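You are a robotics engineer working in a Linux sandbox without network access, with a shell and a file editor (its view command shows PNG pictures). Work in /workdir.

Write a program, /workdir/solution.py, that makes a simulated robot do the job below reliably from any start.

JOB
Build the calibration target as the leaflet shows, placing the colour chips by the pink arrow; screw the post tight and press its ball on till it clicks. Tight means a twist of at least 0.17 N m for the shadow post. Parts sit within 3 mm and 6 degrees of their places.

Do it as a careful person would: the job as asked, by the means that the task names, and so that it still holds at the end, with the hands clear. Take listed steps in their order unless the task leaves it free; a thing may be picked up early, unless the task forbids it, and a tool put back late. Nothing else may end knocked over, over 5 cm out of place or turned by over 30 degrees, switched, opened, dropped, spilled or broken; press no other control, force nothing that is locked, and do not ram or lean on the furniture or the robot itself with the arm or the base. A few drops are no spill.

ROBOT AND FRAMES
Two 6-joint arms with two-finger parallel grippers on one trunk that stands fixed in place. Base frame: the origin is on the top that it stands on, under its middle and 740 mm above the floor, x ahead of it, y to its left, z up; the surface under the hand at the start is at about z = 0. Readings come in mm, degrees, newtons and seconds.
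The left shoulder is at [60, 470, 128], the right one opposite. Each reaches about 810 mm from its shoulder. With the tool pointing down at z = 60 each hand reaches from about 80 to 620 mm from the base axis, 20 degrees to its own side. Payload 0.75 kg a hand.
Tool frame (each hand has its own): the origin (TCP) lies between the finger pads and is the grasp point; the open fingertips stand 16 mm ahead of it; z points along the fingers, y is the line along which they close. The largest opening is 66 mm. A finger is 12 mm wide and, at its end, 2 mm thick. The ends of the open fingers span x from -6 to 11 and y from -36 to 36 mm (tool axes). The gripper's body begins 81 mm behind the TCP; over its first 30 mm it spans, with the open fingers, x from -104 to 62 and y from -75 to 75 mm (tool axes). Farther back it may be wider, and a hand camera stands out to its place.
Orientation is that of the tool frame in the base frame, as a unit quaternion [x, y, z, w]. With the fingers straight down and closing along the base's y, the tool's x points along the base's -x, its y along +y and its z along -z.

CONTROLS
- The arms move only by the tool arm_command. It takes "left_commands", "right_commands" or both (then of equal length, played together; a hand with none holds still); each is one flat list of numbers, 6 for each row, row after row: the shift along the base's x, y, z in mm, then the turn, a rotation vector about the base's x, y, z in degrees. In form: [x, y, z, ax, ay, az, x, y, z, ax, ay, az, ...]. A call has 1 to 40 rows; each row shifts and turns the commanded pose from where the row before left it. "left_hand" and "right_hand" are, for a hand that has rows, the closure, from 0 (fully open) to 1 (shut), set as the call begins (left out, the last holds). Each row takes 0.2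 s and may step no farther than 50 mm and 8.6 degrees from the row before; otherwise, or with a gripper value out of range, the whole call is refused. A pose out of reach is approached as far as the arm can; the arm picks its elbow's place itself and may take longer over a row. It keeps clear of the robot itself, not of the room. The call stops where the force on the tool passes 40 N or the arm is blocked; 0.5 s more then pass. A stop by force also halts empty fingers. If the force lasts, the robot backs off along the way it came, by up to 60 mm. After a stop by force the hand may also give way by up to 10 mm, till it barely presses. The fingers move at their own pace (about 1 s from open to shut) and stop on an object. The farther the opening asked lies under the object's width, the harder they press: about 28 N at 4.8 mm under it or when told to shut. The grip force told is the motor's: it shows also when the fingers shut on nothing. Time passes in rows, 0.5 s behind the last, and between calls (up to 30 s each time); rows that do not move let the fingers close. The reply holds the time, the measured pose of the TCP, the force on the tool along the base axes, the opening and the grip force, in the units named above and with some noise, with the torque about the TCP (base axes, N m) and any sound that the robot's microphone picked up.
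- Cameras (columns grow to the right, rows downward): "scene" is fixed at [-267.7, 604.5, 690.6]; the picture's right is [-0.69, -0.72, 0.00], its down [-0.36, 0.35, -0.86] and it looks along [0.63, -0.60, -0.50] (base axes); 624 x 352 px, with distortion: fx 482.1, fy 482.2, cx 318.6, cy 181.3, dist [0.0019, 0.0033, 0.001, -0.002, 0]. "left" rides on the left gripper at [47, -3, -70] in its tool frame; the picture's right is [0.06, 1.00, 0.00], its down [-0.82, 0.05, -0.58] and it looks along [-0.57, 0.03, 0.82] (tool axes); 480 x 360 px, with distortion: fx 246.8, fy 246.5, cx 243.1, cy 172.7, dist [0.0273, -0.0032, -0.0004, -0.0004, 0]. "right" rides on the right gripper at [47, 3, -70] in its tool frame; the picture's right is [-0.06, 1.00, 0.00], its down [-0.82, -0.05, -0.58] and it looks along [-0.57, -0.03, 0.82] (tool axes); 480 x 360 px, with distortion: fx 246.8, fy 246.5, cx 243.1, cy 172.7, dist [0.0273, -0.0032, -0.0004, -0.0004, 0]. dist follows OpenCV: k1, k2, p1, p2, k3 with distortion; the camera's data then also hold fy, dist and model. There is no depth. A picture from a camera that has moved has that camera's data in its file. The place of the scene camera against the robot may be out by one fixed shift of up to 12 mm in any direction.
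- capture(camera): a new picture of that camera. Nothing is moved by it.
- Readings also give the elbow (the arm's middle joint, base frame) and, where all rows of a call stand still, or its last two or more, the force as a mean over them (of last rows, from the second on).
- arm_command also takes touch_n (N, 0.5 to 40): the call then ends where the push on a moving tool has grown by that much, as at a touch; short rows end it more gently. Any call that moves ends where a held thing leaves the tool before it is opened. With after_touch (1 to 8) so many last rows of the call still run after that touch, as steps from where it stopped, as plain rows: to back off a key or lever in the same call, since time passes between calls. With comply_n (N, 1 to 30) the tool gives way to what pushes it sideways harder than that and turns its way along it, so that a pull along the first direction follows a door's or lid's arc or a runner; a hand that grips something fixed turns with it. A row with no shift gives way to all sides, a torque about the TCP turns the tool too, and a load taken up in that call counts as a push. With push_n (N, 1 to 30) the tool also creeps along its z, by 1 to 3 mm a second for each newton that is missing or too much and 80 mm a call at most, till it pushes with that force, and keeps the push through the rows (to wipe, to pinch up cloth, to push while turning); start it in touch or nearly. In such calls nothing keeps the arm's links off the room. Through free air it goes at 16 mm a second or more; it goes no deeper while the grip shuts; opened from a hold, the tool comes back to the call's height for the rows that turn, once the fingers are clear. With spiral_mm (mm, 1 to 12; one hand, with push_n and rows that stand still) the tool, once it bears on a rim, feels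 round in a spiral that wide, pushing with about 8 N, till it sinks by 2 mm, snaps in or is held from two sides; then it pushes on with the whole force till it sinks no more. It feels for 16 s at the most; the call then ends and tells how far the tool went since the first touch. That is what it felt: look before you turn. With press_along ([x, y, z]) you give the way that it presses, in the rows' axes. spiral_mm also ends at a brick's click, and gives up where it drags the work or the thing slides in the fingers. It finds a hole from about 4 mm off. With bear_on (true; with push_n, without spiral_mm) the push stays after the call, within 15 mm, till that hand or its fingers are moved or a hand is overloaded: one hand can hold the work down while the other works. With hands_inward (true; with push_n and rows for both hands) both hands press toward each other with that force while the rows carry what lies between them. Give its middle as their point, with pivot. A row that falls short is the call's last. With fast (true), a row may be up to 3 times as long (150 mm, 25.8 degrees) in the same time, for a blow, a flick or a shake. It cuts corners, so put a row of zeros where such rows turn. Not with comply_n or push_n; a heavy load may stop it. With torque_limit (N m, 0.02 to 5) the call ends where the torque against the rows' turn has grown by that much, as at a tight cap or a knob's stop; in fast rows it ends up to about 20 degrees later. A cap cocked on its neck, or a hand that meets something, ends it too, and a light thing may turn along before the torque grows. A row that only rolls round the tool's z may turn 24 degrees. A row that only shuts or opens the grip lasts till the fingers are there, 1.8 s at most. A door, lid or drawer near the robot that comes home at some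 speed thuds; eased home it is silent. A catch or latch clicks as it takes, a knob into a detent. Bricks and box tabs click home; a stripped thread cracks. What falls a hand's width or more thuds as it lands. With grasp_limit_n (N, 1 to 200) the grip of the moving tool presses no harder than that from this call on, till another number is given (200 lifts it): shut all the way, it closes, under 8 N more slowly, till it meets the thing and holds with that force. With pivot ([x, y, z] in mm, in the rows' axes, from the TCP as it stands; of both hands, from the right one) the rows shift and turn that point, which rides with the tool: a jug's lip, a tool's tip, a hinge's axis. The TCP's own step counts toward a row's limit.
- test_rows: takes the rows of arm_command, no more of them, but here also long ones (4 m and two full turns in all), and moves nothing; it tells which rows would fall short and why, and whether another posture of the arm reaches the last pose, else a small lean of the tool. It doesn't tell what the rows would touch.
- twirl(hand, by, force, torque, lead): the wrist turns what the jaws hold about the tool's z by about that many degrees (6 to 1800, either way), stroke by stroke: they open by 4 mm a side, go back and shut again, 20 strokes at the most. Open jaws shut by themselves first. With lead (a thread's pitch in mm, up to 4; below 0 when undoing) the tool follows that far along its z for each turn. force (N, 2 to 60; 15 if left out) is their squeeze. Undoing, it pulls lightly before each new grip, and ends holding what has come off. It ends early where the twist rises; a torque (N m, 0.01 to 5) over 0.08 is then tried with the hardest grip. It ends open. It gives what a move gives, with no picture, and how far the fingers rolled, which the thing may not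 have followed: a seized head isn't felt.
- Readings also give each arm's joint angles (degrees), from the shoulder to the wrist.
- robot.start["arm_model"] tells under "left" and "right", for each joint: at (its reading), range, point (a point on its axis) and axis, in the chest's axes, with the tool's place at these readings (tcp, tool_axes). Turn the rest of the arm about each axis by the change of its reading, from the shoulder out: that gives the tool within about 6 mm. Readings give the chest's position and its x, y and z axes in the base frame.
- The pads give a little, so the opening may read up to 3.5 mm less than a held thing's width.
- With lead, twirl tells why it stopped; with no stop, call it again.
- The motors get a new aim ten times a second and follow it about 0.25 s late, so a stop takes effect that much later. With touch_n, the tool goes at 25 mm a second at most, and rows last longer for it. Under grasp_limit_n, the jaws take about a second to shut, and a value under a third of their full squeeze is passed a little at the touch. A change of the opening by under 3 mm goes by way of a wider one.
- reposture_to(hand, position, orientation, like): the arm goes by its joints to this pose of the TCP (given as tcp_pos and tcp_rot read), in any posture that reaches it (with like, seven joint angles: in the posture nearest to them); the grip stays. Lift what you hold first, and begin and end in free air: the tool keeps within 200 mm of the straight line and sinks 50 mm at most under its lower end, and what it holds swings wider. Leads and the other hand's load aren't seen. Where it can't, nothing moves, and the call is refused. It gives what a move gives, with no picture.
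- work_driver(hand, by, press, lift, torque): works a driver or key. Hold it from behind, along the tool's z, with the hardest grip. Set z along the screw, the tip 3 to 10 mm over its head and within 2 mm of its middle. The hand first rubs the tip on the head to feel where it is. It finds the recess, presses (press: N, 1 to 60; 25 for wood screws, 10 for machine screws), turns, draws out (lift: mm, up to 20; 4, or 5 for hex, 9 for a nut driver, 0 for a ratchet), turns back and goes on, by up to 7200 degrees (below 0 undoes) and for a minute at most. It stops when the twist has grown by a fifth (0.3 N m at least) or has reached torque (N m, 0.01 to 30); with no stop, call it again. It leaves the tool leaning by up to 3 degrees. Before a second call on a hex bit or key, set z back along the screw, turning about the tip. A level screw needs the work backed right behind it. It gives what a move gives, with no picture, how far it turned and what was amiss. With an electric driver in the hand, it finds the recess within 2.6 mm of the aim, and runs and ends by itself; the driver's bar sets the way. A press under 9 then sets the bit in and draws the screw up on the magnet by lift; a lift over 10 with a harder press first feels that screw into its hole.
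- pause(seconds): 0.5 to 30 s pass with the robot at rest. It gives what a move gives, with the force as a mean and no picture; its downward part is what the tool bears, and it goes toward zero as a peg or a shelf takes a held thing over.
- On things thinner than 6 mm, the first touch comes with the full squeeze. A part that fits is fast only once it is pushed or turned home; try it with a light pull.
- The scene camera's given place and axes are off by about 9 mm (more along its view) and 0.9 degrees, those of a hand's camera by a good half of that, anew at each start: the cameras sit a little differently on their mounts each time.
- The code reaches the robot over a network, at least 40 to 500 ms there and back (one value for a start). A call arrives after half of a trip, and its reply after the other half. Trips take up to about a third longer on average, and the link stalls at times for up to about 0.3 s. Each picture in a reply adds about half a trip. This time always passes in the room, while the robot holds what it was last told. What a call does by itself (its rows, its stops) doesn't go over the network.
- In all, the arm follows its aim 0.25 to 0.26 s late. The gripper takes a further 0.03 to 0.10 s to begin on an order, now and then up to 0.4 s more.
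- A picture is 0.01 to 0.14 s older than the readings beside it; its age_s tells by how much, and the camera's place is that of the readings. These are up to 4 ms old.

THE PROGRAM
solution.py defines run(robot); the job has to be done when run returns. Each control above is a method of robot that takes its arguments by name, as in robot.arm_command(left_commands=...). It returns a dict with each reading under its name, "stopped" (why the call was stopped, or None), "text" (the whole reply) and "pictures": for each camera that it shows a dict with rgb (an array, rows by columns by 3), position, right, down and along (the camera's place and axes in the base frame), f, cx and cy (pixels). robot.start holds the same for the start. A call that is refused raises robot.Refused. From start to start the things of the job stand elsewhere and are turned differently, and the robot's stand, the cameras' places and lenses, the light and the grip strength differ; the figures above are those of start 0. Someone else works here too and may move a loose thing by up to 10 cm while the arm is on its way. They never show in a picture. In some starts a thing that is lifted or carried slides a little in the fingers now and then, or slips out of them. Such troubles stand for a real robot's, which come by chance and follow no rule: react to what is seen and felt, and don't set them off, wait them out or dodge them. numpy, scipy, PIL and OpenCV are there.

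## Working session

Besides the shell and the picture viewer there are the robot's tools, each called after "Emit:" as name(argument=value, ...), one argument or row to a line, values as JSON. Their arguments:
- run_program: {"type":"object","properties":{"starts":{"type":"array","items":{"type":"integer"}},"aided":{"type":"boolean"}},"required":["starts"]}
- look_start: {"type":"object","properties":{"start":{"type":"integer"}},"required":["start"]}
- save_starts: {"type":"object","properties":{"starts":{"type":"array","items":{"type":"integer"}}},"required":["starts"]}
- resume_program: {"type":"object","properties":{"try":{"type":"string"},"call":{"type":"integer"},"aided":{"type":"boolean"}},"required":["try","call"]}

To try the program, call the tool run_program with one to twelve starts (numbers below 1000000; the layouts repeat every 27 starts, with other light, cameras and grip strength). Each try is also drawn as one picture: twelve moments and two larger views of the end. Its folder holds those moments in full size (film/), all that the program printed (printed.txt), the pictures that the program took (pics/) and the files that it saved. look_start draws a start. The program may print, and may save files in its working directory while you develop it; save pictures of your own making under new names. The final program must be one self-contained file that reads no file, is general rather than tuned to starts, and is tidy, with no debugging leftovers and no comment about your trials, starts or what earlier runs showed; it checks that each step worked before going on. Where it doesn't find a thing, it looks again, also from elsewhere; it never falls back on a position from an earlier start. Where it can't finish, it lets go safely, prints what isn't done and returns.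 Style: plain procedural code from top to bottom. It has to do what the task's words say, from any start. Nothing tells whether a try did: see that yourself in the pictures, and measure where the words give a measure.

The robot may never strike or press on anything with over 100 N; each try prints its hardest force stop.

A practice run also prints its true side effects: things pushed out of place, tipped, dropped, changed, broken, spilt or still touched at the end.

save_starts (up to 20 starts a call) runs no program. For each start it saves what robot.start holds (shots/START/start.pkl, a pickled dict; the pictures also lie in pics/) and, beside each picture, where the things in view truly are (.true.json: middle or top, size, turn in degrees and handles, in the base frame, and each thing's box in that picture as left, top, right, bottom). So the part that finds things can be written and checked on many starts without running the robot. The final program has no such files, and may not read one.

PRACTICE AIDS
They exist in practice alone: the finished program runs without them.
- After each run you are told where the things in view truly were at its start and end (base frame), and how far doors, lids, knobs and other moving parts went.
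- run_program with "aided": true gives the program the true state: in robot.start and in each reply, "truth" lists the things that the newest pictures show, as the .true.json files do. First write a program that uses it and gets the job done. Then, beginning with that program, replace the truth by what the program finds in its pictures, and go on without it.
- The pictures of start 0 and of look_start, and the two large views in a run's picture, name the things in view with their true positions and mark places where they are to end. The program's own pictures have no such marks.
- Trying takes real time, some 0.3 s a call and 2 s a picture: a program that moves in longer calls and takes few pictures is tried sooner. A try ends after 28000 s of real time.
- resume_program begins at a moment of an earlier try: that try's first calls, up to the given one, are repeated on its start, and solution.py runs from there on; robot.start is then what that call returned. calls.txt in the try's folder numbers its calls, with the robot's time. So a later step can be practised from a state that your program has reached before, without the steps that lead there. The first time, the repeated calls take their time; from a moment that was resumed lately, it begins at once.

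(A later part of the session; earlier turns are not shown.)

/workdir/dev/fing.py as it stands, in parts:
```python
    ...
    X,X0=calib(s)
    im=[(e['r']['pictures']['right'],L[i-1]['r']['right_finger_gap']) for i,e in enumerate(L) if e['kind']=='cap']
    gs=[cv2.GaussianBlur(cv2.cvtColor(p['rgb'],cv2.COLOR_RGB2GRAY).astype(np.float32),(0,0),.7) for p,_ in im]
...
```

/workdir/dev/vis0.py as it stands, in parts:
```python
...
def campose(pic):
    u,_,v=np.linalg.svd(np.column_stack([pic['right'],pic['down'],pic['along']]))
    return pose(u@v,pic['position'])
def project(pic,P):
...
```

```bash
cd /workdir; mkdir -p src; cat > src/10_core.py <<'E'
"""Builds the calibration target: three rings, six colour chips, the shadow post and its ball.

Lengths are in mm, angles in degrees and poses are 4 x 4 matrices. The right hand does the work
and is guided by its own camera, which is first calibrated on its fingers and on the plate.
The dict w holds all that is known about the robot and the table.
"""
import cv2
import numpy as np
from numpy.linalg import inv, norm
from scipy.ndimage import map_coordinates
from scipy.optimize import least_squares
from scipy.spatial.transform import Rotation

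JOINTS = [0, 1, 3, 4, 5, 6]
DEAD_BAND = np.array([0.25, 0.53, 0.40, 0.13, 0.10, 0.25])
MAX_GAP = 66.0
TRAVEL_Z = 165.0


class Unfinished(Exception):
    """A step of the job could not be done."""


# ---------------------------------------------------------------- geometry

def pose(rotation=None, position=(0, 0, 0)):
    result = np.eye(4)
    if rotation is not None:
        result[:3, :3] = rotation
    result[:3, 3] = position
    return result


def turn(vector):
    return Rotation.from_rotvec(vector, degrees=True).as_matrix()


def turn_vector(rotation):
    return Rotation.from_matrix(rotation).as_rotvec(degrees=True)


def yawed(angle, position=(0, 0, 0)):
    return pose(turn([0, 0, angle]), position)


def shift(x, y, z):
    return pose(None, (x, y, z))


def from_six(six):
    return pose(turn(six[3:]), six[:3])


def to_six(transform):
    return np.r_[transform[:3, 3], turn_vector(transform[:3, :3])]


def apply(transform, points):
    return np.asarray(points, float) @ transform[:3, :3].T + transform[:3, 3]


def unit(vectors):
    return vectors / np.maximum(norm(vectors, axis=-1, keepdims=True), 1e-9)


def angle_between(a, b):
    return np.degrees(np.arccos(np.clip(unit(np.asarray(a, float)) @ unit(np.asarray(b, float)), -1, 1)))


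def tilt_of(transform):
    return angle_between(transform[:3, 2], [0, 0, 1])


def hand_down(yaw, pitch=0.0, roll=0.0):
    """Tool axes with the fingers down; the camera looks toward yaw, and pitch raises its gaze."""
    return turn([0, 0, yaw]) @ turn([0, -pitch, 0]) @ turn([roll, 0, 0]) @ np.diag([-1.0, 1.0, -1.0])


def circle(count):
    angles = np.arange(count) * 2 * np.pi / count
    return np.c_[np.cos(angles), np.sin(angles), np.zeros(count)]


def box_corners(half_x, half_y, bottom, top):
    return np.array([[x, y, z] for x in (-half_x, half_x) for y in (-half_y, half_y) for z in (bottom, top)], float)


# ---------------------------------------------------------------- kinematics

def read_arm(start, side):
    model = start["arm_model"][side]
    chest = pose(Rotation.from_matrix(np.transpose(start["chest axes"])).as_matrix(), start["chest position"])
    tool = pose(Rotation.from_matrix(np.transpose(model["tool_axes"])).as_matrix(), model["tcp"])
    return {"at": np.array(model["at"])[JOINTS], "range": np.array(model["range"])[JOINTS],
            "points": apply(chest, model["point"])[JOINTS],
            "axes": unit(np.array(model["axis"])[JOINTS] @ chest[:3, :3].T), "tool": chest @ tool}


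def chain(arm, joints):
    """Tool poses and their Jacobians for rows of joint angles."""
    frames = np.tile(np.eye(4), (len(joints), 1, 1))
    axes, points = [], []
    for j, (axis, point) in enumerate(zip(arm["axes"], arm["points"])):
        axes.append(frames[:, :3, :3] @ axis)
        points.append(frames[:, :3, :3] @ point + frames[:, :3, 3])
        step = np.tile(np.eye(4), (len(joints), 1, 1))
        step[:, :3, :3] = turn(np.outer(joints[:, j] - arm["at"][j], axis))
        step[:, :3, 3] = point - step[:, :3, :3] @ point
        frames = frames @ step
    frames = frames @ arm["tool"]
    axes, points = np.stack(axes, 1), np.stack(points, 1)
    sweeps = np.radians(np.cross(axes, frames[:, None, :3, 3] - points))
    return frames, np.concatenate([sweeps, axes], 2).transpose(0, 2, 1)


def forward(arm, joints):
    frames = chain(arm, np.atleast_2d(joints))[0]
    return frames if np.ndim(joints) == 2 else frames[0]


def inverse(arm, targets, seeds):
    """Joint angles for a stack of tool poses, and whether each is reached."""
    joints = np.array(np.broadcast_to(seeds, (len(targets), 6)), float)
    for _ in range(25):
        frames, jacobian = chain(arm, joints)
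        error = np.c_[targets[:, :3, 3] - frames[:, :3, 3],
                      turn_vector(targets[:, :3, :3] @ frames[:, :3, :3].transpose(0, 2, 1))]
        if np.abs(error).max() < 0.002:
            break
        across = jacobian.transpose(0, 2, 1)
        step = np.linalg.solve(across @ jacobian + 0.002 * np.eye(6), across @ error[..., None])[..., 0]
        joints += step * np.minimum(1, 25 / np.maximum(np.abs(step).max(1, keepdims=True), 1e-9))
    return joints, np.abs(error).max(1) < 0.05


def true_tool(w, joints=None):
    """Where the tool really is at these joint readings."""
    return w["level"] @ forward(w["arm"], (w["joints"] if joints is None else joints) + w["offsets"])


def reach(w, targets):
    """Joint readings for a stack of true tool poses, and each one's room to the joint limits."""
    targets = inv(w["level"]) @ targets
    outward = targets[:, :2, 3] - 200 * targets[:, :2, 2] - w["arm"]["points"][0, :2]
    bearing = np.degrees(np.arctan2(outward[:, 1], outward[:, 0]))
    heading = np.degrees(np.arctan2(-targets[:, 0, 1], targets[:, 1, 1]))
    seeds = np.tile([0.0, 10, 85, 0, 80, 0], (len(targets), 1))
    seeds[:, 0], seeds[:, 5] = bearing, bearing - heading
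    joints, reached = inverse(w["arm"], targets, seeds)
    joints = (joints - w["offsets"] + 180) % 360 - 180
    limits = w["arm"]["range"].copy()
    limits[2, 0], limits[3], limits[4, 0] = 22, (-80, 80), 12
    room = np.minimum(joints - limits[:, 0], limits[:, 1] - joints).min(1)
    return joints, np.where(reached, room, -99.0)


# ---------------------------------------------------------------- motion

def read_pose(reply, side):
    return pose(Rotation.from_quat(reply[side + "_tcp_rot"]).as_matrix(), reply[side + "_tcp_pos"])


def take_reading(w, reply):
    seed = np.array(reply["right_joint angles"])[JOINTS]
    w["joints"] = inverse(w["arm"], read_pose(reply, "right")[None], seed)[0][0]
    w["gap"] = reply["right_finger_gap"]
    w["reply"] = reply
    return reply


def rows_between(poses):
    rows = []
    for a, b in zip(poses[:-1], poses[1:]):
        row = np.r_[b[:3, 3] - a[:3, 3], turn_vector(b[:3, :3] @ a[:3, :3].T)]
        count = int(max(norm(row[:3]) / 49, norm(row[3:]) / 8.5)) + 1
        rows += [row / count] * count
    return rows


def send(w, rows, gap=None, **options):
    if gap is not None:
        options["right_hand"] = float(np.clip(1 - gap / MAX_GAP, 0, 1))
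    for first in range(0, len(rows), 40):
        numbers = [float(x) for x in np.ravel(rows[first:first + 40])]
        reply = take_reading(w, w["robot"].arm_command(right_commands=numbers, **options))
        if reply["stopped"]:
            break
    return reply


def follow(w, path, gap=None, **options):
    """Runs through rows of joint angles, aiming past each by the joints' dead band."""
    before, slack = w["joints"], w["slack"]
    aims, last = [before + slack], before
    for joints in path:
        slack = np.where(np.abs(joints - last) > 0.02, np.sign(joints - last) * DEAD_BAND, slack)
        if len(aims) == 1:
            aims.append(before + slack)
        aims.append(joints + slack)
        last = joints
    reply = send(w, rows_between(forward(w["arm"], np.array(aims))), gap, **options)
    moved = (w["joints"] - before) * np.sign(slack) > 0.1
    w["slack"] = np.where(moved, slack, np.clip(slack + last - w["joints"], -DEAD_BAND, DEAD_BAND))
    w["aim"] = aims[-1]
    return reply


def glide(w, target, step=20.0, gap=None, **options):
    """Moves the tool along a straight line to a true pose."""
    here = true_tool(w)
    travel, swing = target[:3, 3] - here[:3, 3], turn_vector(target[:3, :3] @ here[:3, :3].T)
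    count = int(max(norm(travel) / step, norm(swing) / 6)) + 1
    stops = np.array([pose(turn(swing * s) @ here[:3, :3], here[:3, 3] + travel * s)
                      for s in np.arange(1, count + 1) / count])
    joints, reached = inverse(w["arm"], inv(w["level"]) @ stops, w["joints"] + w["offsets"])
    if not reached.any():
        raise Unfinished("a move is out of the arm's reach")
    return follow(w, joints[reached] - w["offsets"], gap, **options)


def settle(w, target, within=0.5, tries=3):
    """Corrects the tool's place until it is near enough to the target."""
    for _ in range(tries):
        error = to_six(inv(target) @ true_tool(w))
        if norm(error[:3]) < within and norm(error[3:]) < 2 * within:
            break
        glide(w, target)


def sweep(w, start, goal):
    """Joint angles from one posture to another, with the tool never dipping below its ends."""
    ends = true_tool(w, np.array([start, goal]))
    coarse = true_tool(w, np.linspace(start, goal, 21))
    length = norm(np.diff(coarse[:, :3, 3], axis=0), axis=1).max() * 20
    swing = norm(turn_vector(coarse[1:, :3, :3] @ coarse[:-1, :3, :3].transpose(0, 2, 1)), axis=1).max() * 20
    count = int(max(length / 42, swing / 7.8)) + 1
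    path = np.linspace(start, goal, count + 1)[1:]
    frames = true_tool(w, path)
    frames[:, 2, 3] = np.maximum(frames[:, 2, 3], ends[:, 2, 3].min())
    lifted, reached = inverse(w["arm"], inv(w["level"]) @ frames, path + w["offsets"])
    return list(np.where(reached[:, None], lifted - w["offsets"], path))


def raised(w, joints, height):
    """The posture with the tool that high, drawn in toward the shoulder if its reach needs that."""
    frame = true_tool(w, joints)
    if frame[2, 3] >= height:
        return joints
    inward = np.r_[unit(w["arm"]["points"][0, :2] - frame[:2, 3]), 0]
    options = np.array([shift(*(inward * d + [0, 0, height - frame[2, 3]])) @ frame for d in (0, 15, 30, 50, 80, -30)])
    found, room = reach(w, options)
    found[:, 5] = joints[5] + (found[:, 5] - joints[5] + 180) % 360 - 180
    return found[np.argmax(room > 0)] if (room > 0).any() else joints


def travel(w, target, gap=None):
    """Goes to a true pose, over the top of everything on the table."""
    goal, room = reach(w, target[None])
    if room[0] < 0:
        raise Unfinished("a place is out of the arm's reach")
    here = true_tool(w)
    near = norm(here[:2, 3] - target[:2, 3]) < 25 and np.abs(goal[0] - w["joints"]).max() < 35
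    stops = [w["joints"], goal[0]]
    if not near:
        stops[1:1] = [raised(w, w["joints"], TRAVEL_Z), raised(w, goal[0], TRAVEL_Z)]
    path = [q for a, b in zip(stops[:-1], stops[1:]) if np.abs(a - b).max() > 0.01 for q in sweep(w, a, b)]
    reply = follow(w, path or [goal[0]], gap)
    if reply["stopped"] and norm(true_tool(w)[:3, 3] - target[:3, 3]) > 15:
        glide(w, shift(0, 0, 25) @ true_tool(w))
        follow(w, sweep(w, w["joints"], goal[0]))


def set_gap(w, gap, **options):
    return send(w, [np.zeros(6)], gap, **options)


def park_left_arm(w):
    """Lifts the left hand and takes it out to its own side, clear of the right arm."""
    here = read_pose(w["robot"].start, "left")
    shoulder = read_arm(w["robot"].start, "left")["points"][0]
    if abs(here[1, 3] - shoulder[1]) > 100:
        high = pose(here[:3, :3], [here[0, 3], here[1, 3], max(here[2, 3], 250)])
        aside = pose(here[:3, :3], [shoulder[0] + 300, shoulder[1], high[2, 3]])
        w["robot"].arm_command(left_commands=[float(x) for x in np.ravel(rows_between([here, high, aside]))])
E
cat > src/20_vision.py <<'E'


# ---------------------------------------------------------------- camera

FINGER_BACK = np.array([[8.45, 1.72, 16], [15.76, 17.22, -20]])
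FINGER_FACE = np.array([[-1.12, -0.22, 16], [-21.4, 5.5, -40]])
FINGER_BLADE = np.array([[8.45, -0.3, 16], [8.45, 1.72, 16], [-1.12, -0.3, 16], [19.8, 25.8, -40], [19.8, 5.5, -40],
                         [-21.4, 5.5, -40], [-21.4, 25.8, -40], [-32, 8.5, -70], [-32, 38, -70], [22, 38, -55]])
FINGER_ROOT = np.array([[25, 13, -37], [25, 60, -37], [25, 60, -55], [25, 8, -55], [5, 8, -55], [5, 60, -55]])


def reported_camera(picture):
    axes = np.column_stack([picture["right"], picture["down"], picture["along"]])
    return pose(Rotation.from_matrix(axes).as_matrix(), picture["position"])


def project(view, points):
    """Pixels of points given in the base frame."""
    local = apply(inv(view["camera"]), points)
    depth = np.maximum(local[..., 2], 1.0)
    x, y = np.clip(local[..., 0] / depth, -2, 2), np.clip(local[..., 1] / depth, -2, 2)
    k1, k2, p1, p2, k3 = view["dist"]
    r = x * x + y * y
    gain = 1 + r * (k1 + r * (k2 + r * k3))
    return np.stack([view["cx"] + view["f"] * (x * gain + 2 * p1 * x * y + p2 * (r + 2 * x * x)),
                     view["cy"] + view["fy"] * (y * gain + p1 * (r + 2 * y * y) + 2 * p2 * x * y)], -1)


def sight_lines(view, pixels):
    matrix = np.array([[view["f"], 0, view["cx"]], [0, view["fy"], view["cy"]], [0, 0, 1.0]])
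    flat = cv2.undistortPoints(np.reshape(pixels, (-1, 1, 2)).astype(float), matrix, np.array(view["dist"], float))
    return unit(np.c_[flat[:, 0], np.ones(len(flat))]) @ view["camera"][:3, :3].T


def at_height(view, pixels, z):
    eye, lines = view["camera"][:3, 3], sight_lines(view, pixels)
    return eye + lines * ((z - eye[2]) / np.minimum(lines[:, 2], -0.02))[:, None]


def sample(image, pixels):
    flat = np.reshape(pixels, (-1, 2)).T[::-1]
    if image.ndim == 2:
        return map_coordinates(image, flat, order=1, mode="nearest").reshape(pixels.shape[:-1])
    return np.stack([sample(image[..., c], pixels) for c in range(image.shape[2])], -1)


def is_free(free, pixels):
    column, row = np.round(pixels[..., 0]).astype(int), np.round(pixels[..., 1]).astype(int)
    inside = (column >= 2) & (column < free.shape[1] - 2) & (row >= 2) & (row < free.shape[0] - 2)
    return inside & (free[np.where(inside, row, 0), np.where(inside, column, 0)] > 0)


def without(view, bodies, margin=2):
    """The view with the outlines of some convex bodies marked as hidden."""
    free = view["free"].copy()
    for points in bodies:
        hull = cv2.convexHull(np.round(project(view, points)).astype(np.int32))
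        cv2.fillConvexPoly(free, hull, 0)
        cv2.polylines(free, [hull], True, 0, 2 * margin + 1)
    return dict(view, free=free)


def on_both_fingers(points, gap):
    return [(points + [0, gap / 2, 0]) * [1, side, 1] for side in (1, -1)]


def locate_view(w, view):
    """Gives a view its camera pose and finger mask under the present calibration."""
    view["tool"] = true_tool(w, view["joints"])
    view["camera"] = view["tool"] @ w["mount"]
    view["free"] = np.ones(view["grey"].shape, np.uint8)
    fingers = on_both_fingers(FINGER_BLADE, view["gap"]) + on_both_fingers(FINGER_ROOT, view["gap"])
    view["free"] = without(view, [apply(view["tool"], points) for points in fingers])["free"]
    return view


def look(w):
    picture = w["robot"].capture(camera="right")["pictures"]["right"]
    tool = reported_camera(picture) @ inv(w["nominal_mount"])
    w["joints"] = inverse(w["arm"], tool[None], w["joints"])[0][0]
    colour = cv2.GaussianBlur(np.asarray(picture["rgb"], np.float32), (0, 0), 0.7)
    view = {key: picture[key] for key in ("f", "fy", "cx", "cy", "dist")}
    view.update(colour=colour, grey=cv2.cvtColor(colour, cv2.COLOR_RGB2GRAY), joints=w["joints"], gap=w["gap"])
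    return locate_view(w, view)


def from_above(view, image, z, area, cell):
    """The picture laid onto the level plane z over area (x0, x1, y0, y1), and where that is seen."""
    x, y = np.meshgrid(np.arange(area[0], area[1], cell), np.arange(area[2], area[3], cell), indexing="ij")
    points = np.stack([x, y, np.full(x.shape, float(z))], -1)
    pixels = project(view, points).astype(np.float32)
    flat = cv2.remap(image, pixels[..., 0], pixels[..., 1], cv2.INTER_LINEAR, borderMode=cv2.BORDER_REPLICATE)
    return flat, is_free(view["free"], pixels), points


# ---------------------------------------------------------------- fitting outlines to pictures
#
# An outline function takes the eye's place in a thing's own frame and gives rows of
# (point, direction along the edge, direction across it, sign). With sign 1 the picture gets
# brighter across the edge; with sign 0 any change of colour counts.

def edge_rows(points, along, across, sign):
    points = np.asarray(points, float)
    return np.c_[points, np.broadcast_to(along, points.shape), np.broadcast_to(across, points.shape),
                 np.full(len(points), float(sign))]


def measure_edges(view, place, outline, span):
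    """Seeks each edge point across its edge: points, pixels found, normals and contrasts."""
    rows = outline(apply(inv(place), view["camera"][:3, 3]))
    pixels = project(view, apply(place, rows[:, :3]))
    free = is_free(view["free"], pixels)
    rows, pixels = rows[free], pixels[free]
    along = unit(project(view, apply(place, rows[:, :3] + 0.1 * rows[:, 3:6])) - pixels)
    across = project(view, apply(place, rows[:, :3] + 0.1 * rows[:, 6:9])) - pixels
    normals = np.c_[-along[:, 1], along[:, 0]]
    normals *= np.where((normals * across).sum(1) < 0, -1, 1)[:, None]
    steps = np.arange(-span - 1.5, span + 1.6, 0.5)
    line = pixels[:, None] + steps[:, None] * normals[:, None]
    profile = sum(sample(view["colour"], line + side * along[:, None]) for side in (-1, 0, 1)) / 3
    change = profile[:, 4:] - profile[:, :-4]
    slope = np.where(rows[:, 9:] > 0, change.mean(2), norm(change, axis=2) / np.sqrt(3))
    steps = steps[2:-2]
    peak = (slope[:, 1:-1] >= slope[:, :-2]) & (slope[:, 1:-1] > slope[:, 2:]) & is_free(view["free"], line[:, 3:-3])
    merit = np.where(peak, slope[:, 1:-1], 0) * np.exp(-(steps[1:-1] / span) ** 2)
    best, index = merit.argmax(1) + 1, np.arange(len(rows))
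    before, top, after = (slope[index, best + k] for k in (-1, 0, 1))
    offset = steps[best] + 0.25 * np.clip((before - after) / np.minimum(before - 2 * top + after, -1e-6), -1, 1)
    contrast = np.where(merit.max(1) > 0, top, 0) / (profile.mean((1, 2)) + 25)
    return rows[:, :3], pixels + offset[:, None] * normals, normals, contrast


def fit_outline(views, guess, outline, spread, spans=(5, 3, 2), start=None):
    """Fits a thing's pose to its edges in several views, held near the guess by spread.

    Spread is the expected error along and about the guess's own axes. Gives the pose, the share
    of its visible edge points that lie on an edge of the picture, and the number of those points.
    """
    six = np.zeros(6) if start is None else to_six(inv(guess) @ start)
    prior = 1 / np.asarray(spread, float) ** 2
    share, count = 0.0, 0
    for span in spans:
        found = [measure_edges(view, guess @ from_six(six), outline, span) for view in views]
        contrast = np.concatenate([edges[3] for edges in found])
        if len(contrast) < 6:
            return guess, 0.0, 0

        def misses(values):
            place = guess @ from_six(values)
            return np.concatenate([((project(view, apply(place, points)) - pixels) * normals).sum(1)
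                                   for view, (points, pixels, normals, _) in zip(views, found)])

        miss = misses(six)
        jacobian = np.column_stack([(misses(six + 0.01 * axis) - miss) / 0.01 for axis in np.eye(6)])
        trust, step, left = np.clip((contrast - 0.02) / 0.06, 0, 1), np.zeros(6), miss
        for width in (span, span / 2, span / 3, span / 4):
            weight = trust / (1 + (left / width) ** 2) ** 2 / (0.45 * span) ** 2
            step = -np.linalg.solve(jacobian.T @ (jacobian * weight[:, None]) + np.diag(prior),
                                    jacobian.T @ (weight * miss) + prior * six)
            left = miss + jacobian @ step
        six = six + step
        good = trust * np.exp(-(left / 1.0) ** 2)
        share, count = good.mean(), good.sum()
    return guess @ from_six(six), share, count
E
cat > src/30_plate.py <<'E'


# ---------------------------------------------------------------- the plate and the calibration
#
# The plate's frame has its origin at the foot of the stud and its x toward the pink arrow.

TABLE_AREA = (70, 560, -600, 150)
BOARD_TOP = 10.0
PLATE_THICKNESS = 16.0
POCKET_RADIUS = 60.0


def pocket(index):
    return yawed(30 + 60 * index) @ shift(POCKET_RADIUS, 0, 0)


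POCKET_SIDES = [pocket(index) @ yawed(90 * side) for index in range(6) for side in range(4)]


def plate_outline(eye):
    rows = []
    for side in POCKET_SIDES:
        out, along, middle = side[:3, 0], side[:3, 1], side[:3, 3]
        for half, facing, length in ((14.6, 1, 11), (11.15, -1, 7)):
            z = 0.0 if ((eye - middle) @ out - half) * facing > 0 else 5.0
            points = middle + out * half + np.outer(np.linspace(-length, length, 6), along) + [0, 0, z]
            rows.append(edge_rows(points, along, out * facing, 1))
    for side in POCKET_SIDES[::4]:
        out, along = side[:3, 0], side[:3, 1]
        rows.append(edge_rows(out * 79.2 + np.outer([-38, -32, -26, -20, 20, 26, 32, 38], along), along, -out, 1))
    return np.vstack(rows)


def finger_outline(gap):
    rows = []
    for (a, b), outward in ((FINGER_BACK, [1, 1, 0]), (FINGER_FACE, [0, -1, 0])):
        for side, points in zip((1, -1), on_both_fingers(np.linspace(a, b, 18)[2:-2], gap)):
            rows.append(edge_rows(points, unit(points[1] - points[0]), np.multiply(outward, [1, side, 1]), 1))
    return np.vstack(rows)


def mount_from_fingers(w, views):
    """The camera's pose in the tool frame, from the fingers that stand still in all the views."""
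    colour = np.median([view["colour"] for view in views], axis=0).astype(np.float32)
    view = dict(views[0], colour=colour, camera=w["nominal_mount"], free=np.ones(colour.shape[:2], np.uint8))
    rows = finger_outline(views[0]["gap"])
    grid = np.mgrid[-18:19:1.5, -10:11:1.5, -18:19:1.5].reshape(3, -1).T
    brightness = np.log(colour.mean(2) + 5)
    inner, outer = (sample(brightness, project(view, grid[:, None] + rows[::2, :3] + side * rows[::2, 6:9]))
                    for side in (-1, 1))
    start = shift(*grid[np.minimum(outer - inner, 0.8).sum(1).argmax()])
    about_lens = shift(*w["nominal_mount"][:3, 3])
    centred = rows - np.r_[about_lens[:3, 3], np.zeros(7)]
    place, share, _ = fit_outline([view], about_lens, lambda eye: centred, [8, 8, 8, 0.6, 0.6, 0.6],
                                  (6, 4, 3, 2, 2), start @ about_lens)
    return about_lens @ inv(place) @ w["nominal_mount"] if share > 0.5 else w["nominal_mount"]


def plate_candidates(view):
    """Likely places of the plate in one view, by the pattern of its six dark frames."""
    cell = 2.0
    flat, seen, points = from_above(view, np.log(view["grey"] + 8), BOARD_TOP + PLATE_THICKNESS + 3,
                                    np.add(TABLE_AREA, (-100, 100, -100, 100)), cell)
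    dark = np.clip(cv2.GaussianBlur(flat, (0, 0), 4) - cv2.GaussianBlur(flat, (0, 0), 1), -0.3, 0.3) * seen
    options = []
    for angle in range(0, 60, 5):
        pattern = np.zeros((101, 101), np.float32)
        for index in range(6):
            corners = apply(yawed(angle) @ pocket(index), [[13, 13, 0], [-13, 13, 0], [-13, -13, 0], [13, -13, 0]])
            cv2.polylines(pattern, [np.round((corners[:, 1::-1] / cell + 50) * 16).astype(np.int32)], True, 1, 2, shift=4)
        pattern = cv2.GaussianBlur(pattern, (0, 0), 1) - cv2.GaussianBlur(pattern, (0, 0), 4)
        score = cv2.filter2D(dark.astype(np.float32), -1, pattern)
        at = np.unravel_index(score.argmax(), score.shape)
        options.append((score[at], yawed(angle, [*points[at][:2], BOARD_TOP + PLATE_THICKNESS])))
    return [place for _, place in sorted(options, key=lambda option: -option[0])[:2]]


def plate_in_view(view, guess=None):
    """The plate's pose as this view sees it (up to its six-fold symmetry) and the fit's support."""
    best = (None, 0.0)
    for start in ([] if guess is None else [guess]) + [None]:
        for place in [start] if start is not None else plate_candidates(view):
            place, share, count = fit_outline([view], place, plate_outline, [15, 15, 20, 5, 5, 5], (6, 4, 3, 2, 2))
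            if share > 0.6 and count > max(best[1], 90):
                best = (place, count)
        if best[0] is not None:
            break
    return best


def nearest_sixth(place, reference):
    angle = to_six(inv(place) @ reference)[5]
    return place @ yawed(60 * np.round(angle / 60))


def turn_to_arrow(views, place):
    """The plate's pose with its x toward the pink arrow, or None if no arrow shows."""
    pinkness = np.zeros(6)
    for view in views:
        for k in range(6):
            pixels = project(view, apply(place @ yawed(60 * k), [[x, y, 1] for x in (68, 71, 74) for y in (-2, 0, 2)]))
            if is_free(view["free"], pixels).all():
                red, green, blue = np.median(sample(view["colour"], pixels), axis=0)
                pinkness[k] += (red - green) / (red + 10) > 0.25 and blue > 0.95 * green
    return place @ yawed(60 * pinkness.argmax()) if pinkness.max() > 0 else None


def aimed_at(w, point, distance, yaw, pitch=0.0, roll=0.0, off_axis=22.0):
    """The tool pose whose camera sees the point from that far, that far off the tool's z."""
    axes = hand_down(yaw, pitch, roll)
    line = axes @ [-np.sin(np.radians(off_axis)), 0, np.cos(np.radians(off_axis))]
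    return pose(axes, np.asarray(point) - line * distance - axes @ w["mount"][:3, 3])


def solve_calibration(w, sightings):
    """Finds the joints' offsets and the camera's mount from sightings (joints, plate in camera)."""
    joints = np.array([q for q, _ in sightings])
    seen = np.array([plate for _, plate in sightings])
    mount = w["finger_mount"]
    first = forward(w["arm"], joints[0] + w["offsets"]) @ mount @ seen[0]
    spread = np.r_[1, 0.6, 0.6, 3, 3, 3, 0.4, 0.3, 0.6, 0.3, 0.3, 0.5, np.full(6, 100)]

    def misses(values):
        places = inv(first @ from_six(values[12:])) @ forward(w["arm"], joints + values[:6]) @ from_six(values[6:12]) @ mount @ seen
        return np.r_[places[:, :3, 3].ravel() / 0.25, turn_vector(places[:, :3, :3]).ravel() / 0.12, values / spread]

    values = least_squares(misses, np.r_[w["offsets"], np.zeros(12)], loss="soft_l1").x
    w["offsets"], w["mount"], w["level"] = values[:6], from_six(values[6:12]) @ mount, np.eye(4)
    plate = first @ from_six(values[12:])
    if tilt_of(plate) < 2 and abs(plate[2, 3] - BOARD_TOP - PLATE_THICKNESS) < 7:
        heading = np.degrees(np.arctan2(plate[1, 0], plate[0, 0]))
        w["level"] = yawed(heading, [plate[0, 3], plate[1, 3], BOARD_TOP + PLATE_THICKNESS]) @ inv(plate)
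    w["plate"] = w["level"] @ plate


def calibrate(w):
    """Looks at the plate from many sides and calibrates the arm and its camera on it."""
    middle = w["plate"][:3, 3]
    outward = middle[:2] - w["arm"]["points"][0, :2]
    bearing = np.degrees(np.arctan2(outward[1], outward[0]))
    sightings, views = [], []
    for yaw, pitch, roll, distance in ((-100, 0, 0, 215), (-100, -12, 15, 250), (-40, 20, 0, 215), (0, -12, 0, 250),
                                       (0, 0, -18, 220), (40, 18, 12, 230), (100, 0, 0, 215), (130, -14, 0, 230)):
        target = aimed_at(w, middle, distance, bearing + yaw, pitch, roll)
        if reach(w, target[None])[1][0] < 3 or target[0, 3] > 470:
            continue
        follow(w, sweep(w, w["joints"], reach(w, target[None])[0][0]), MAX_GAP)
        view = look(w)
        place, _ = plate_in_view(view, w["plate"])
        if place is not None:
            place = nearest_sixth(place, w["plate"])
            if len(sightings) > 2 and norm(place[:3, 3] - w["plate"][:3, 3]) > 15:
                sightings, views = [], []
            sightings.append((view["joints"], inv(view["camera"]) @ place))
            views.append(view)
            solve_calibration(w, sightings)
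            middle = w["plate"][:3, 3]
    plate = turn_to_arrow([locate_view(w, view) for view in views], w["plate"]) if len(sightings) >= 4 else None
    if plate is not None:
        w["plate"] = plate
    return plate is not None


def survey_poses():
    return [pose(hand_down(yaw, pitch), position) for position, yaw, pitch in (
        ((350, -440, 270), 0, -8), ((350, -230, 270), 0, -8), ((360, -40, 250), 0, -5),
        ((200, -40, 260), 10, 0), ((170, -230, 270), 0, -5), ((330, -330, 260), -130, 0))]


def survey(w):
    views = []
    for target in survey_poses():
        travel(w, target, MAX_GAP)
        views.append(look(w))
    return views


def find_plate(w, views):
    place, _ = max((plate_in_view(view) for view in views), key=lambda found: found[1])
    if place is not None:
        w["plate"] = place
    return place is not None


def new_world(robot):
    start = robot.start
    mount = inv(read_pose(start, "right")) @ reported_camera(start["pictures"]["right"])
    w = {"robot": robot, "arm": read_arm(start, "right"), "offsets": np.zeros(6), "level": np.eye(4),
         "slack": np.zeros(6), "nominal_mount": mount, "mount": mount, "parts": {}, "placed": [], "held": None}
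    take_reading(w, start)
    return w
E
cat > dev/rec.py <<'E'


# ---- development recorder
import pickle as _pk, time as _tm, traceback as _tb
np.set_printoptions(precision=2,suppress=True,linewidth=200)
class _Rec:
    def __init__(s,r):
        s._r=r; s.start=r.start; s.Refused=r.Refused; s.log=[('start',{},r.start)]; s.notes=[]
    def __getattr__(s,n):
        f=getattr(s._r,n)
        def g(**kw):
            out=f(**kw); s.log.append((n,kw,out))
            if out.get('stopped'): print('   [stopped]',len(s.log)-1,n,out['stopped'])
            for line in out.get('text','').split('\n'):
                if 'sound' in line or 'heard' in line: print('   [sound]',len(s.log)-1,line)
            return out
        return g
_run=run
def run(robot):
    r=_Rec(robot); t=_tm.process_time()
    try: _run(r)
    except Exception: print(_tb.format_exc()[-1500:])
    finally:
        if not hasattr(robot,'replay'): _pk.dump(r.log,open('log.pkl','wb'))
        print('cpu',round(_tm.process_time()-t,1),'calls',len(r.log)-1)
E
cat > dev/build.sh <<'E'
#!/bin/bash
# build.sh main.py : development build
cd /workdir; cat src/[0-8]*.py $1 dev/rec.py > solution.py; python3 -m py_compile solution.py && wc -l solution.py
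E
chmod +x dev/build.sh
cat > dev/exp1.py <<'E'

def run(robot):
    w=new_world(robot)
    truth={t['name']:t for t in robot.start['truth']}
    park_left_arm(w)
    views=survey(w)
    w['finger_mount']=w['mount']=mount_from_fingers(w,views)
    print('mount',to_six(w['mount']))
    print('plate',find_plate(w,[locate_view(w,v) for v in views]),to_six(w['plate']))
    print('cal',calibrate(w),'off',w['offsets'],'mount',to_six(w['mount']),'level',to_six(w['level']),'plate',to_six(w['plate']),truth['target plate'])
    print('calls',len(robot.log))
    for name,t in truth.items():
        if not any(k in name for k in ('ring','chip','post')): continue
        c=np.array(t['centre']); out=c[:2]-[60,-470]; b=np.degrees(np.arctan2(out[1],out[0])); r=norm(out)
        sets=[(b,0,0,190),(b+70,0,0,160),(b-60,0,0,170)] if 230<r<540 else [(b,22,0,190),(b,28,15,170)] if r>=540 else [(b+150,5,0,190),(b+100,0,0,170)]
        n=0
        for yaw,pitch,roll,d in sets:
            T=aimed_at(w,c,d+(50 if name=='shadow post' else 0),yaw,pitch,roll,27)
            if reach(w,T[None])[1][0]<2 or n==2: continue
            if T[0,3]>470 and abs(yaw)<60 and pitch<10: continue
            travel(w,T); e=to_six(inv(T)@true_tool(w)); n+=1
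            if name.startswith(('red','blue','black')):
                s=[e]
                for k in range(2): glide(w,T); s.append(to_six(inv(T)@true_tool(w)))
                print(name,[ (round(norm(x[:3]),1),round(norm(x[3:]),1)) for x in s])
            look(w); robot.log[-1][2]['note']=name
E
dev/build.sh dev/exp1.py; python3 - <<'E'
import sys,pickle; sys.path.insert(0,'.')
from solution import *
class R: start=pickle.load(open('shots/3/start.pkl','rb'))
w=new_world(R)
print(reach(w,np.array(survey_poses())))
import time
L=pickle.load(open('runs/005_start3/log.pkl','rb'))
for s in (3,4,10,7):
    L=pickle.load(open(f'runs/005_start{s}/log.pkl','rb'))
    class RR:
        start=L[0]['r']; it=iter([e['r'] for e in L if e['kind']=='cap'])
        @classmethod
        def capture(c,camera): return next(c.it)
    w=new_world(RR); views=[look(w) for _ in range(17)]
    t=time.time(); w['finger_mount']=w['mount']=mount_from_fingers(w,views[:6]); print(s,to_six(w['mount']),time.time()-t)
    t=time.time(); r=[plate_in_view(locate_view(w,v)) for v in views]; print([round(x[1]) for x in r],time.time()-t)
    solve_calibration(w,[(v['joints'],inv(v['camera'])@nearest_sixth(x[0],r[0][0])) for v,x in zip(views,r) if x[0] is not None]); print(w['offsets'],to_six(w['mount']),to_six(w['level']),to_six(turn_to_arrow([locate_view(w,v) for v in views],w['plate'])))
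E
```

```text
690 solution.py
(array([[  5.36,  -7.3 ,  90.66,   0.78, 104.64,   5.48],
       [ 37.05,   8.35,  71.74,   5.05, 106.28,  38.17],
       [ 53.55,  48.26,  10.  ,   4.68, 124.05,  56.03],
       [ 71.96,  20.48,  55.72,   0.05, 103.82,  61.95],
       [ 62.05, -16.14,  99.2 ,   4.52,  99.28,  62.66],
       [ 27.38, -10.3 ,  95.34,   0.02,  94.91, 157.36]]), array([ 21.36,  19.72, -99.  ,  22.18,  26.72,  17.64]))
3 [ 37.68   3.73 -63.37 -27.48 -28.56  90.04] 0.11876177787780762
[294, 298, 262, 271, 279, 255, 247, 252, 211, 210, 221, 242, 263, 246, 249, 181, 218] 2.0224432945251465
[-0.01 -0.05  0.03  0.96 -3.39 -0.81] [ 37.2    3.57 -63.94 -27.54 -28.35  90.09] [-0.03 -0.11 -0.62 -0.23  0.08 -0.  ] [ 370.06 -185.11   26.     -0.      0.   -149.8 ]
4 [ 46.99   3.31 -71.08 -26.87 -28.52  89.9 ] 0.07303309440612793
[317, 325, 305, 313, 310, 308, 300, 286, 280, 279, 266, 292, 296, 281, 291, 231, 271] 2.0036559104919434
[-0.01 -0.26 -0.12  2.07 -2.26  4.11] [ 47.25   3.06 -71.41 -27.12 -28.44  90.03] [-0.14  0.01  0.11  0.02  0.29  0.  ] [ 398.04 -182.     26.      0.      0.    141.29]
10 [ 52.84   5.38 -67.23 -26.7  -28.23  90.25] 0.07009220123291016
[310, 307, 298, 309, 297, 299, 304, 307, 297, 270, 247, 274, 301, 293, 276, 219, 257] 1.8819293975830078
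[ 0.01 -0.6  -0.11 -1.87  1.17  1.6 ] [ 52.92   5.22 -67.92 -26.81 -27.97  90.39] [-0.27 -0.12 -2.34 -0.22  0.52  0.  ] [ 360.25 -191.31   26.     -0.     -0.   -150.58]
7 [ 39.75   4.78 -69.51 -27.   -28.88  90.98] 0.07709717750549316
[309, 311, 294, 303, 299, 284, 293, 287, 256, 251, 236, 262, 281, 277, 263, 209, 238] 1.8178722858428955
[ 0.   -0.28  0.23 -1.06 -1.06 -0.14] [ 39.62   4.63 -70.02 -27.05 -28.77  91.01] [-0.05 -0.1  -1.81 -0.21  0.11 -0.  ] [ 364.38 -189.87   26.     -0.     -0.   -150.46]
```

```bash
cd /workdir; sed -i 's/((360, -40, 250), 0, -5),/((345, -80, 235), 20, 5),/' src/30_plate.py; dev/build.sh dev/exp1.py; python3 - <<'E'
import sys,pickle; sys.path.insert(0,'.')
from solution import *
class R: start=pickle.load(open('shots/3/start.pkl','rb'))
w=new_world(R)
print(reach(w,np.array(survey_poses())))
E
```

```text
690 solution.py
(array([[  5.36,  -7.3 ,  90.66,   0.78, 104.64,   5.48],
       [ 37.05,   8.35,  71.74,   5.05, 106.28,  38.17],
       [ 55.02,  23.31,  56.31,  -2.86,  96.31,  34.58],
       [ 71.96,  20.48,  55.72,   0.05, 103.82,  61.95],
       [ 62.05, -16.14,  99.2 ,   4.52,  99.28,  62.66],
       [ 27.38, -10.3 ,  95.34,   0.02,  94.91, 157.36]]), array([21.36, 19.72, 29.69, 22.18, 26.72, 17.64]))
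```

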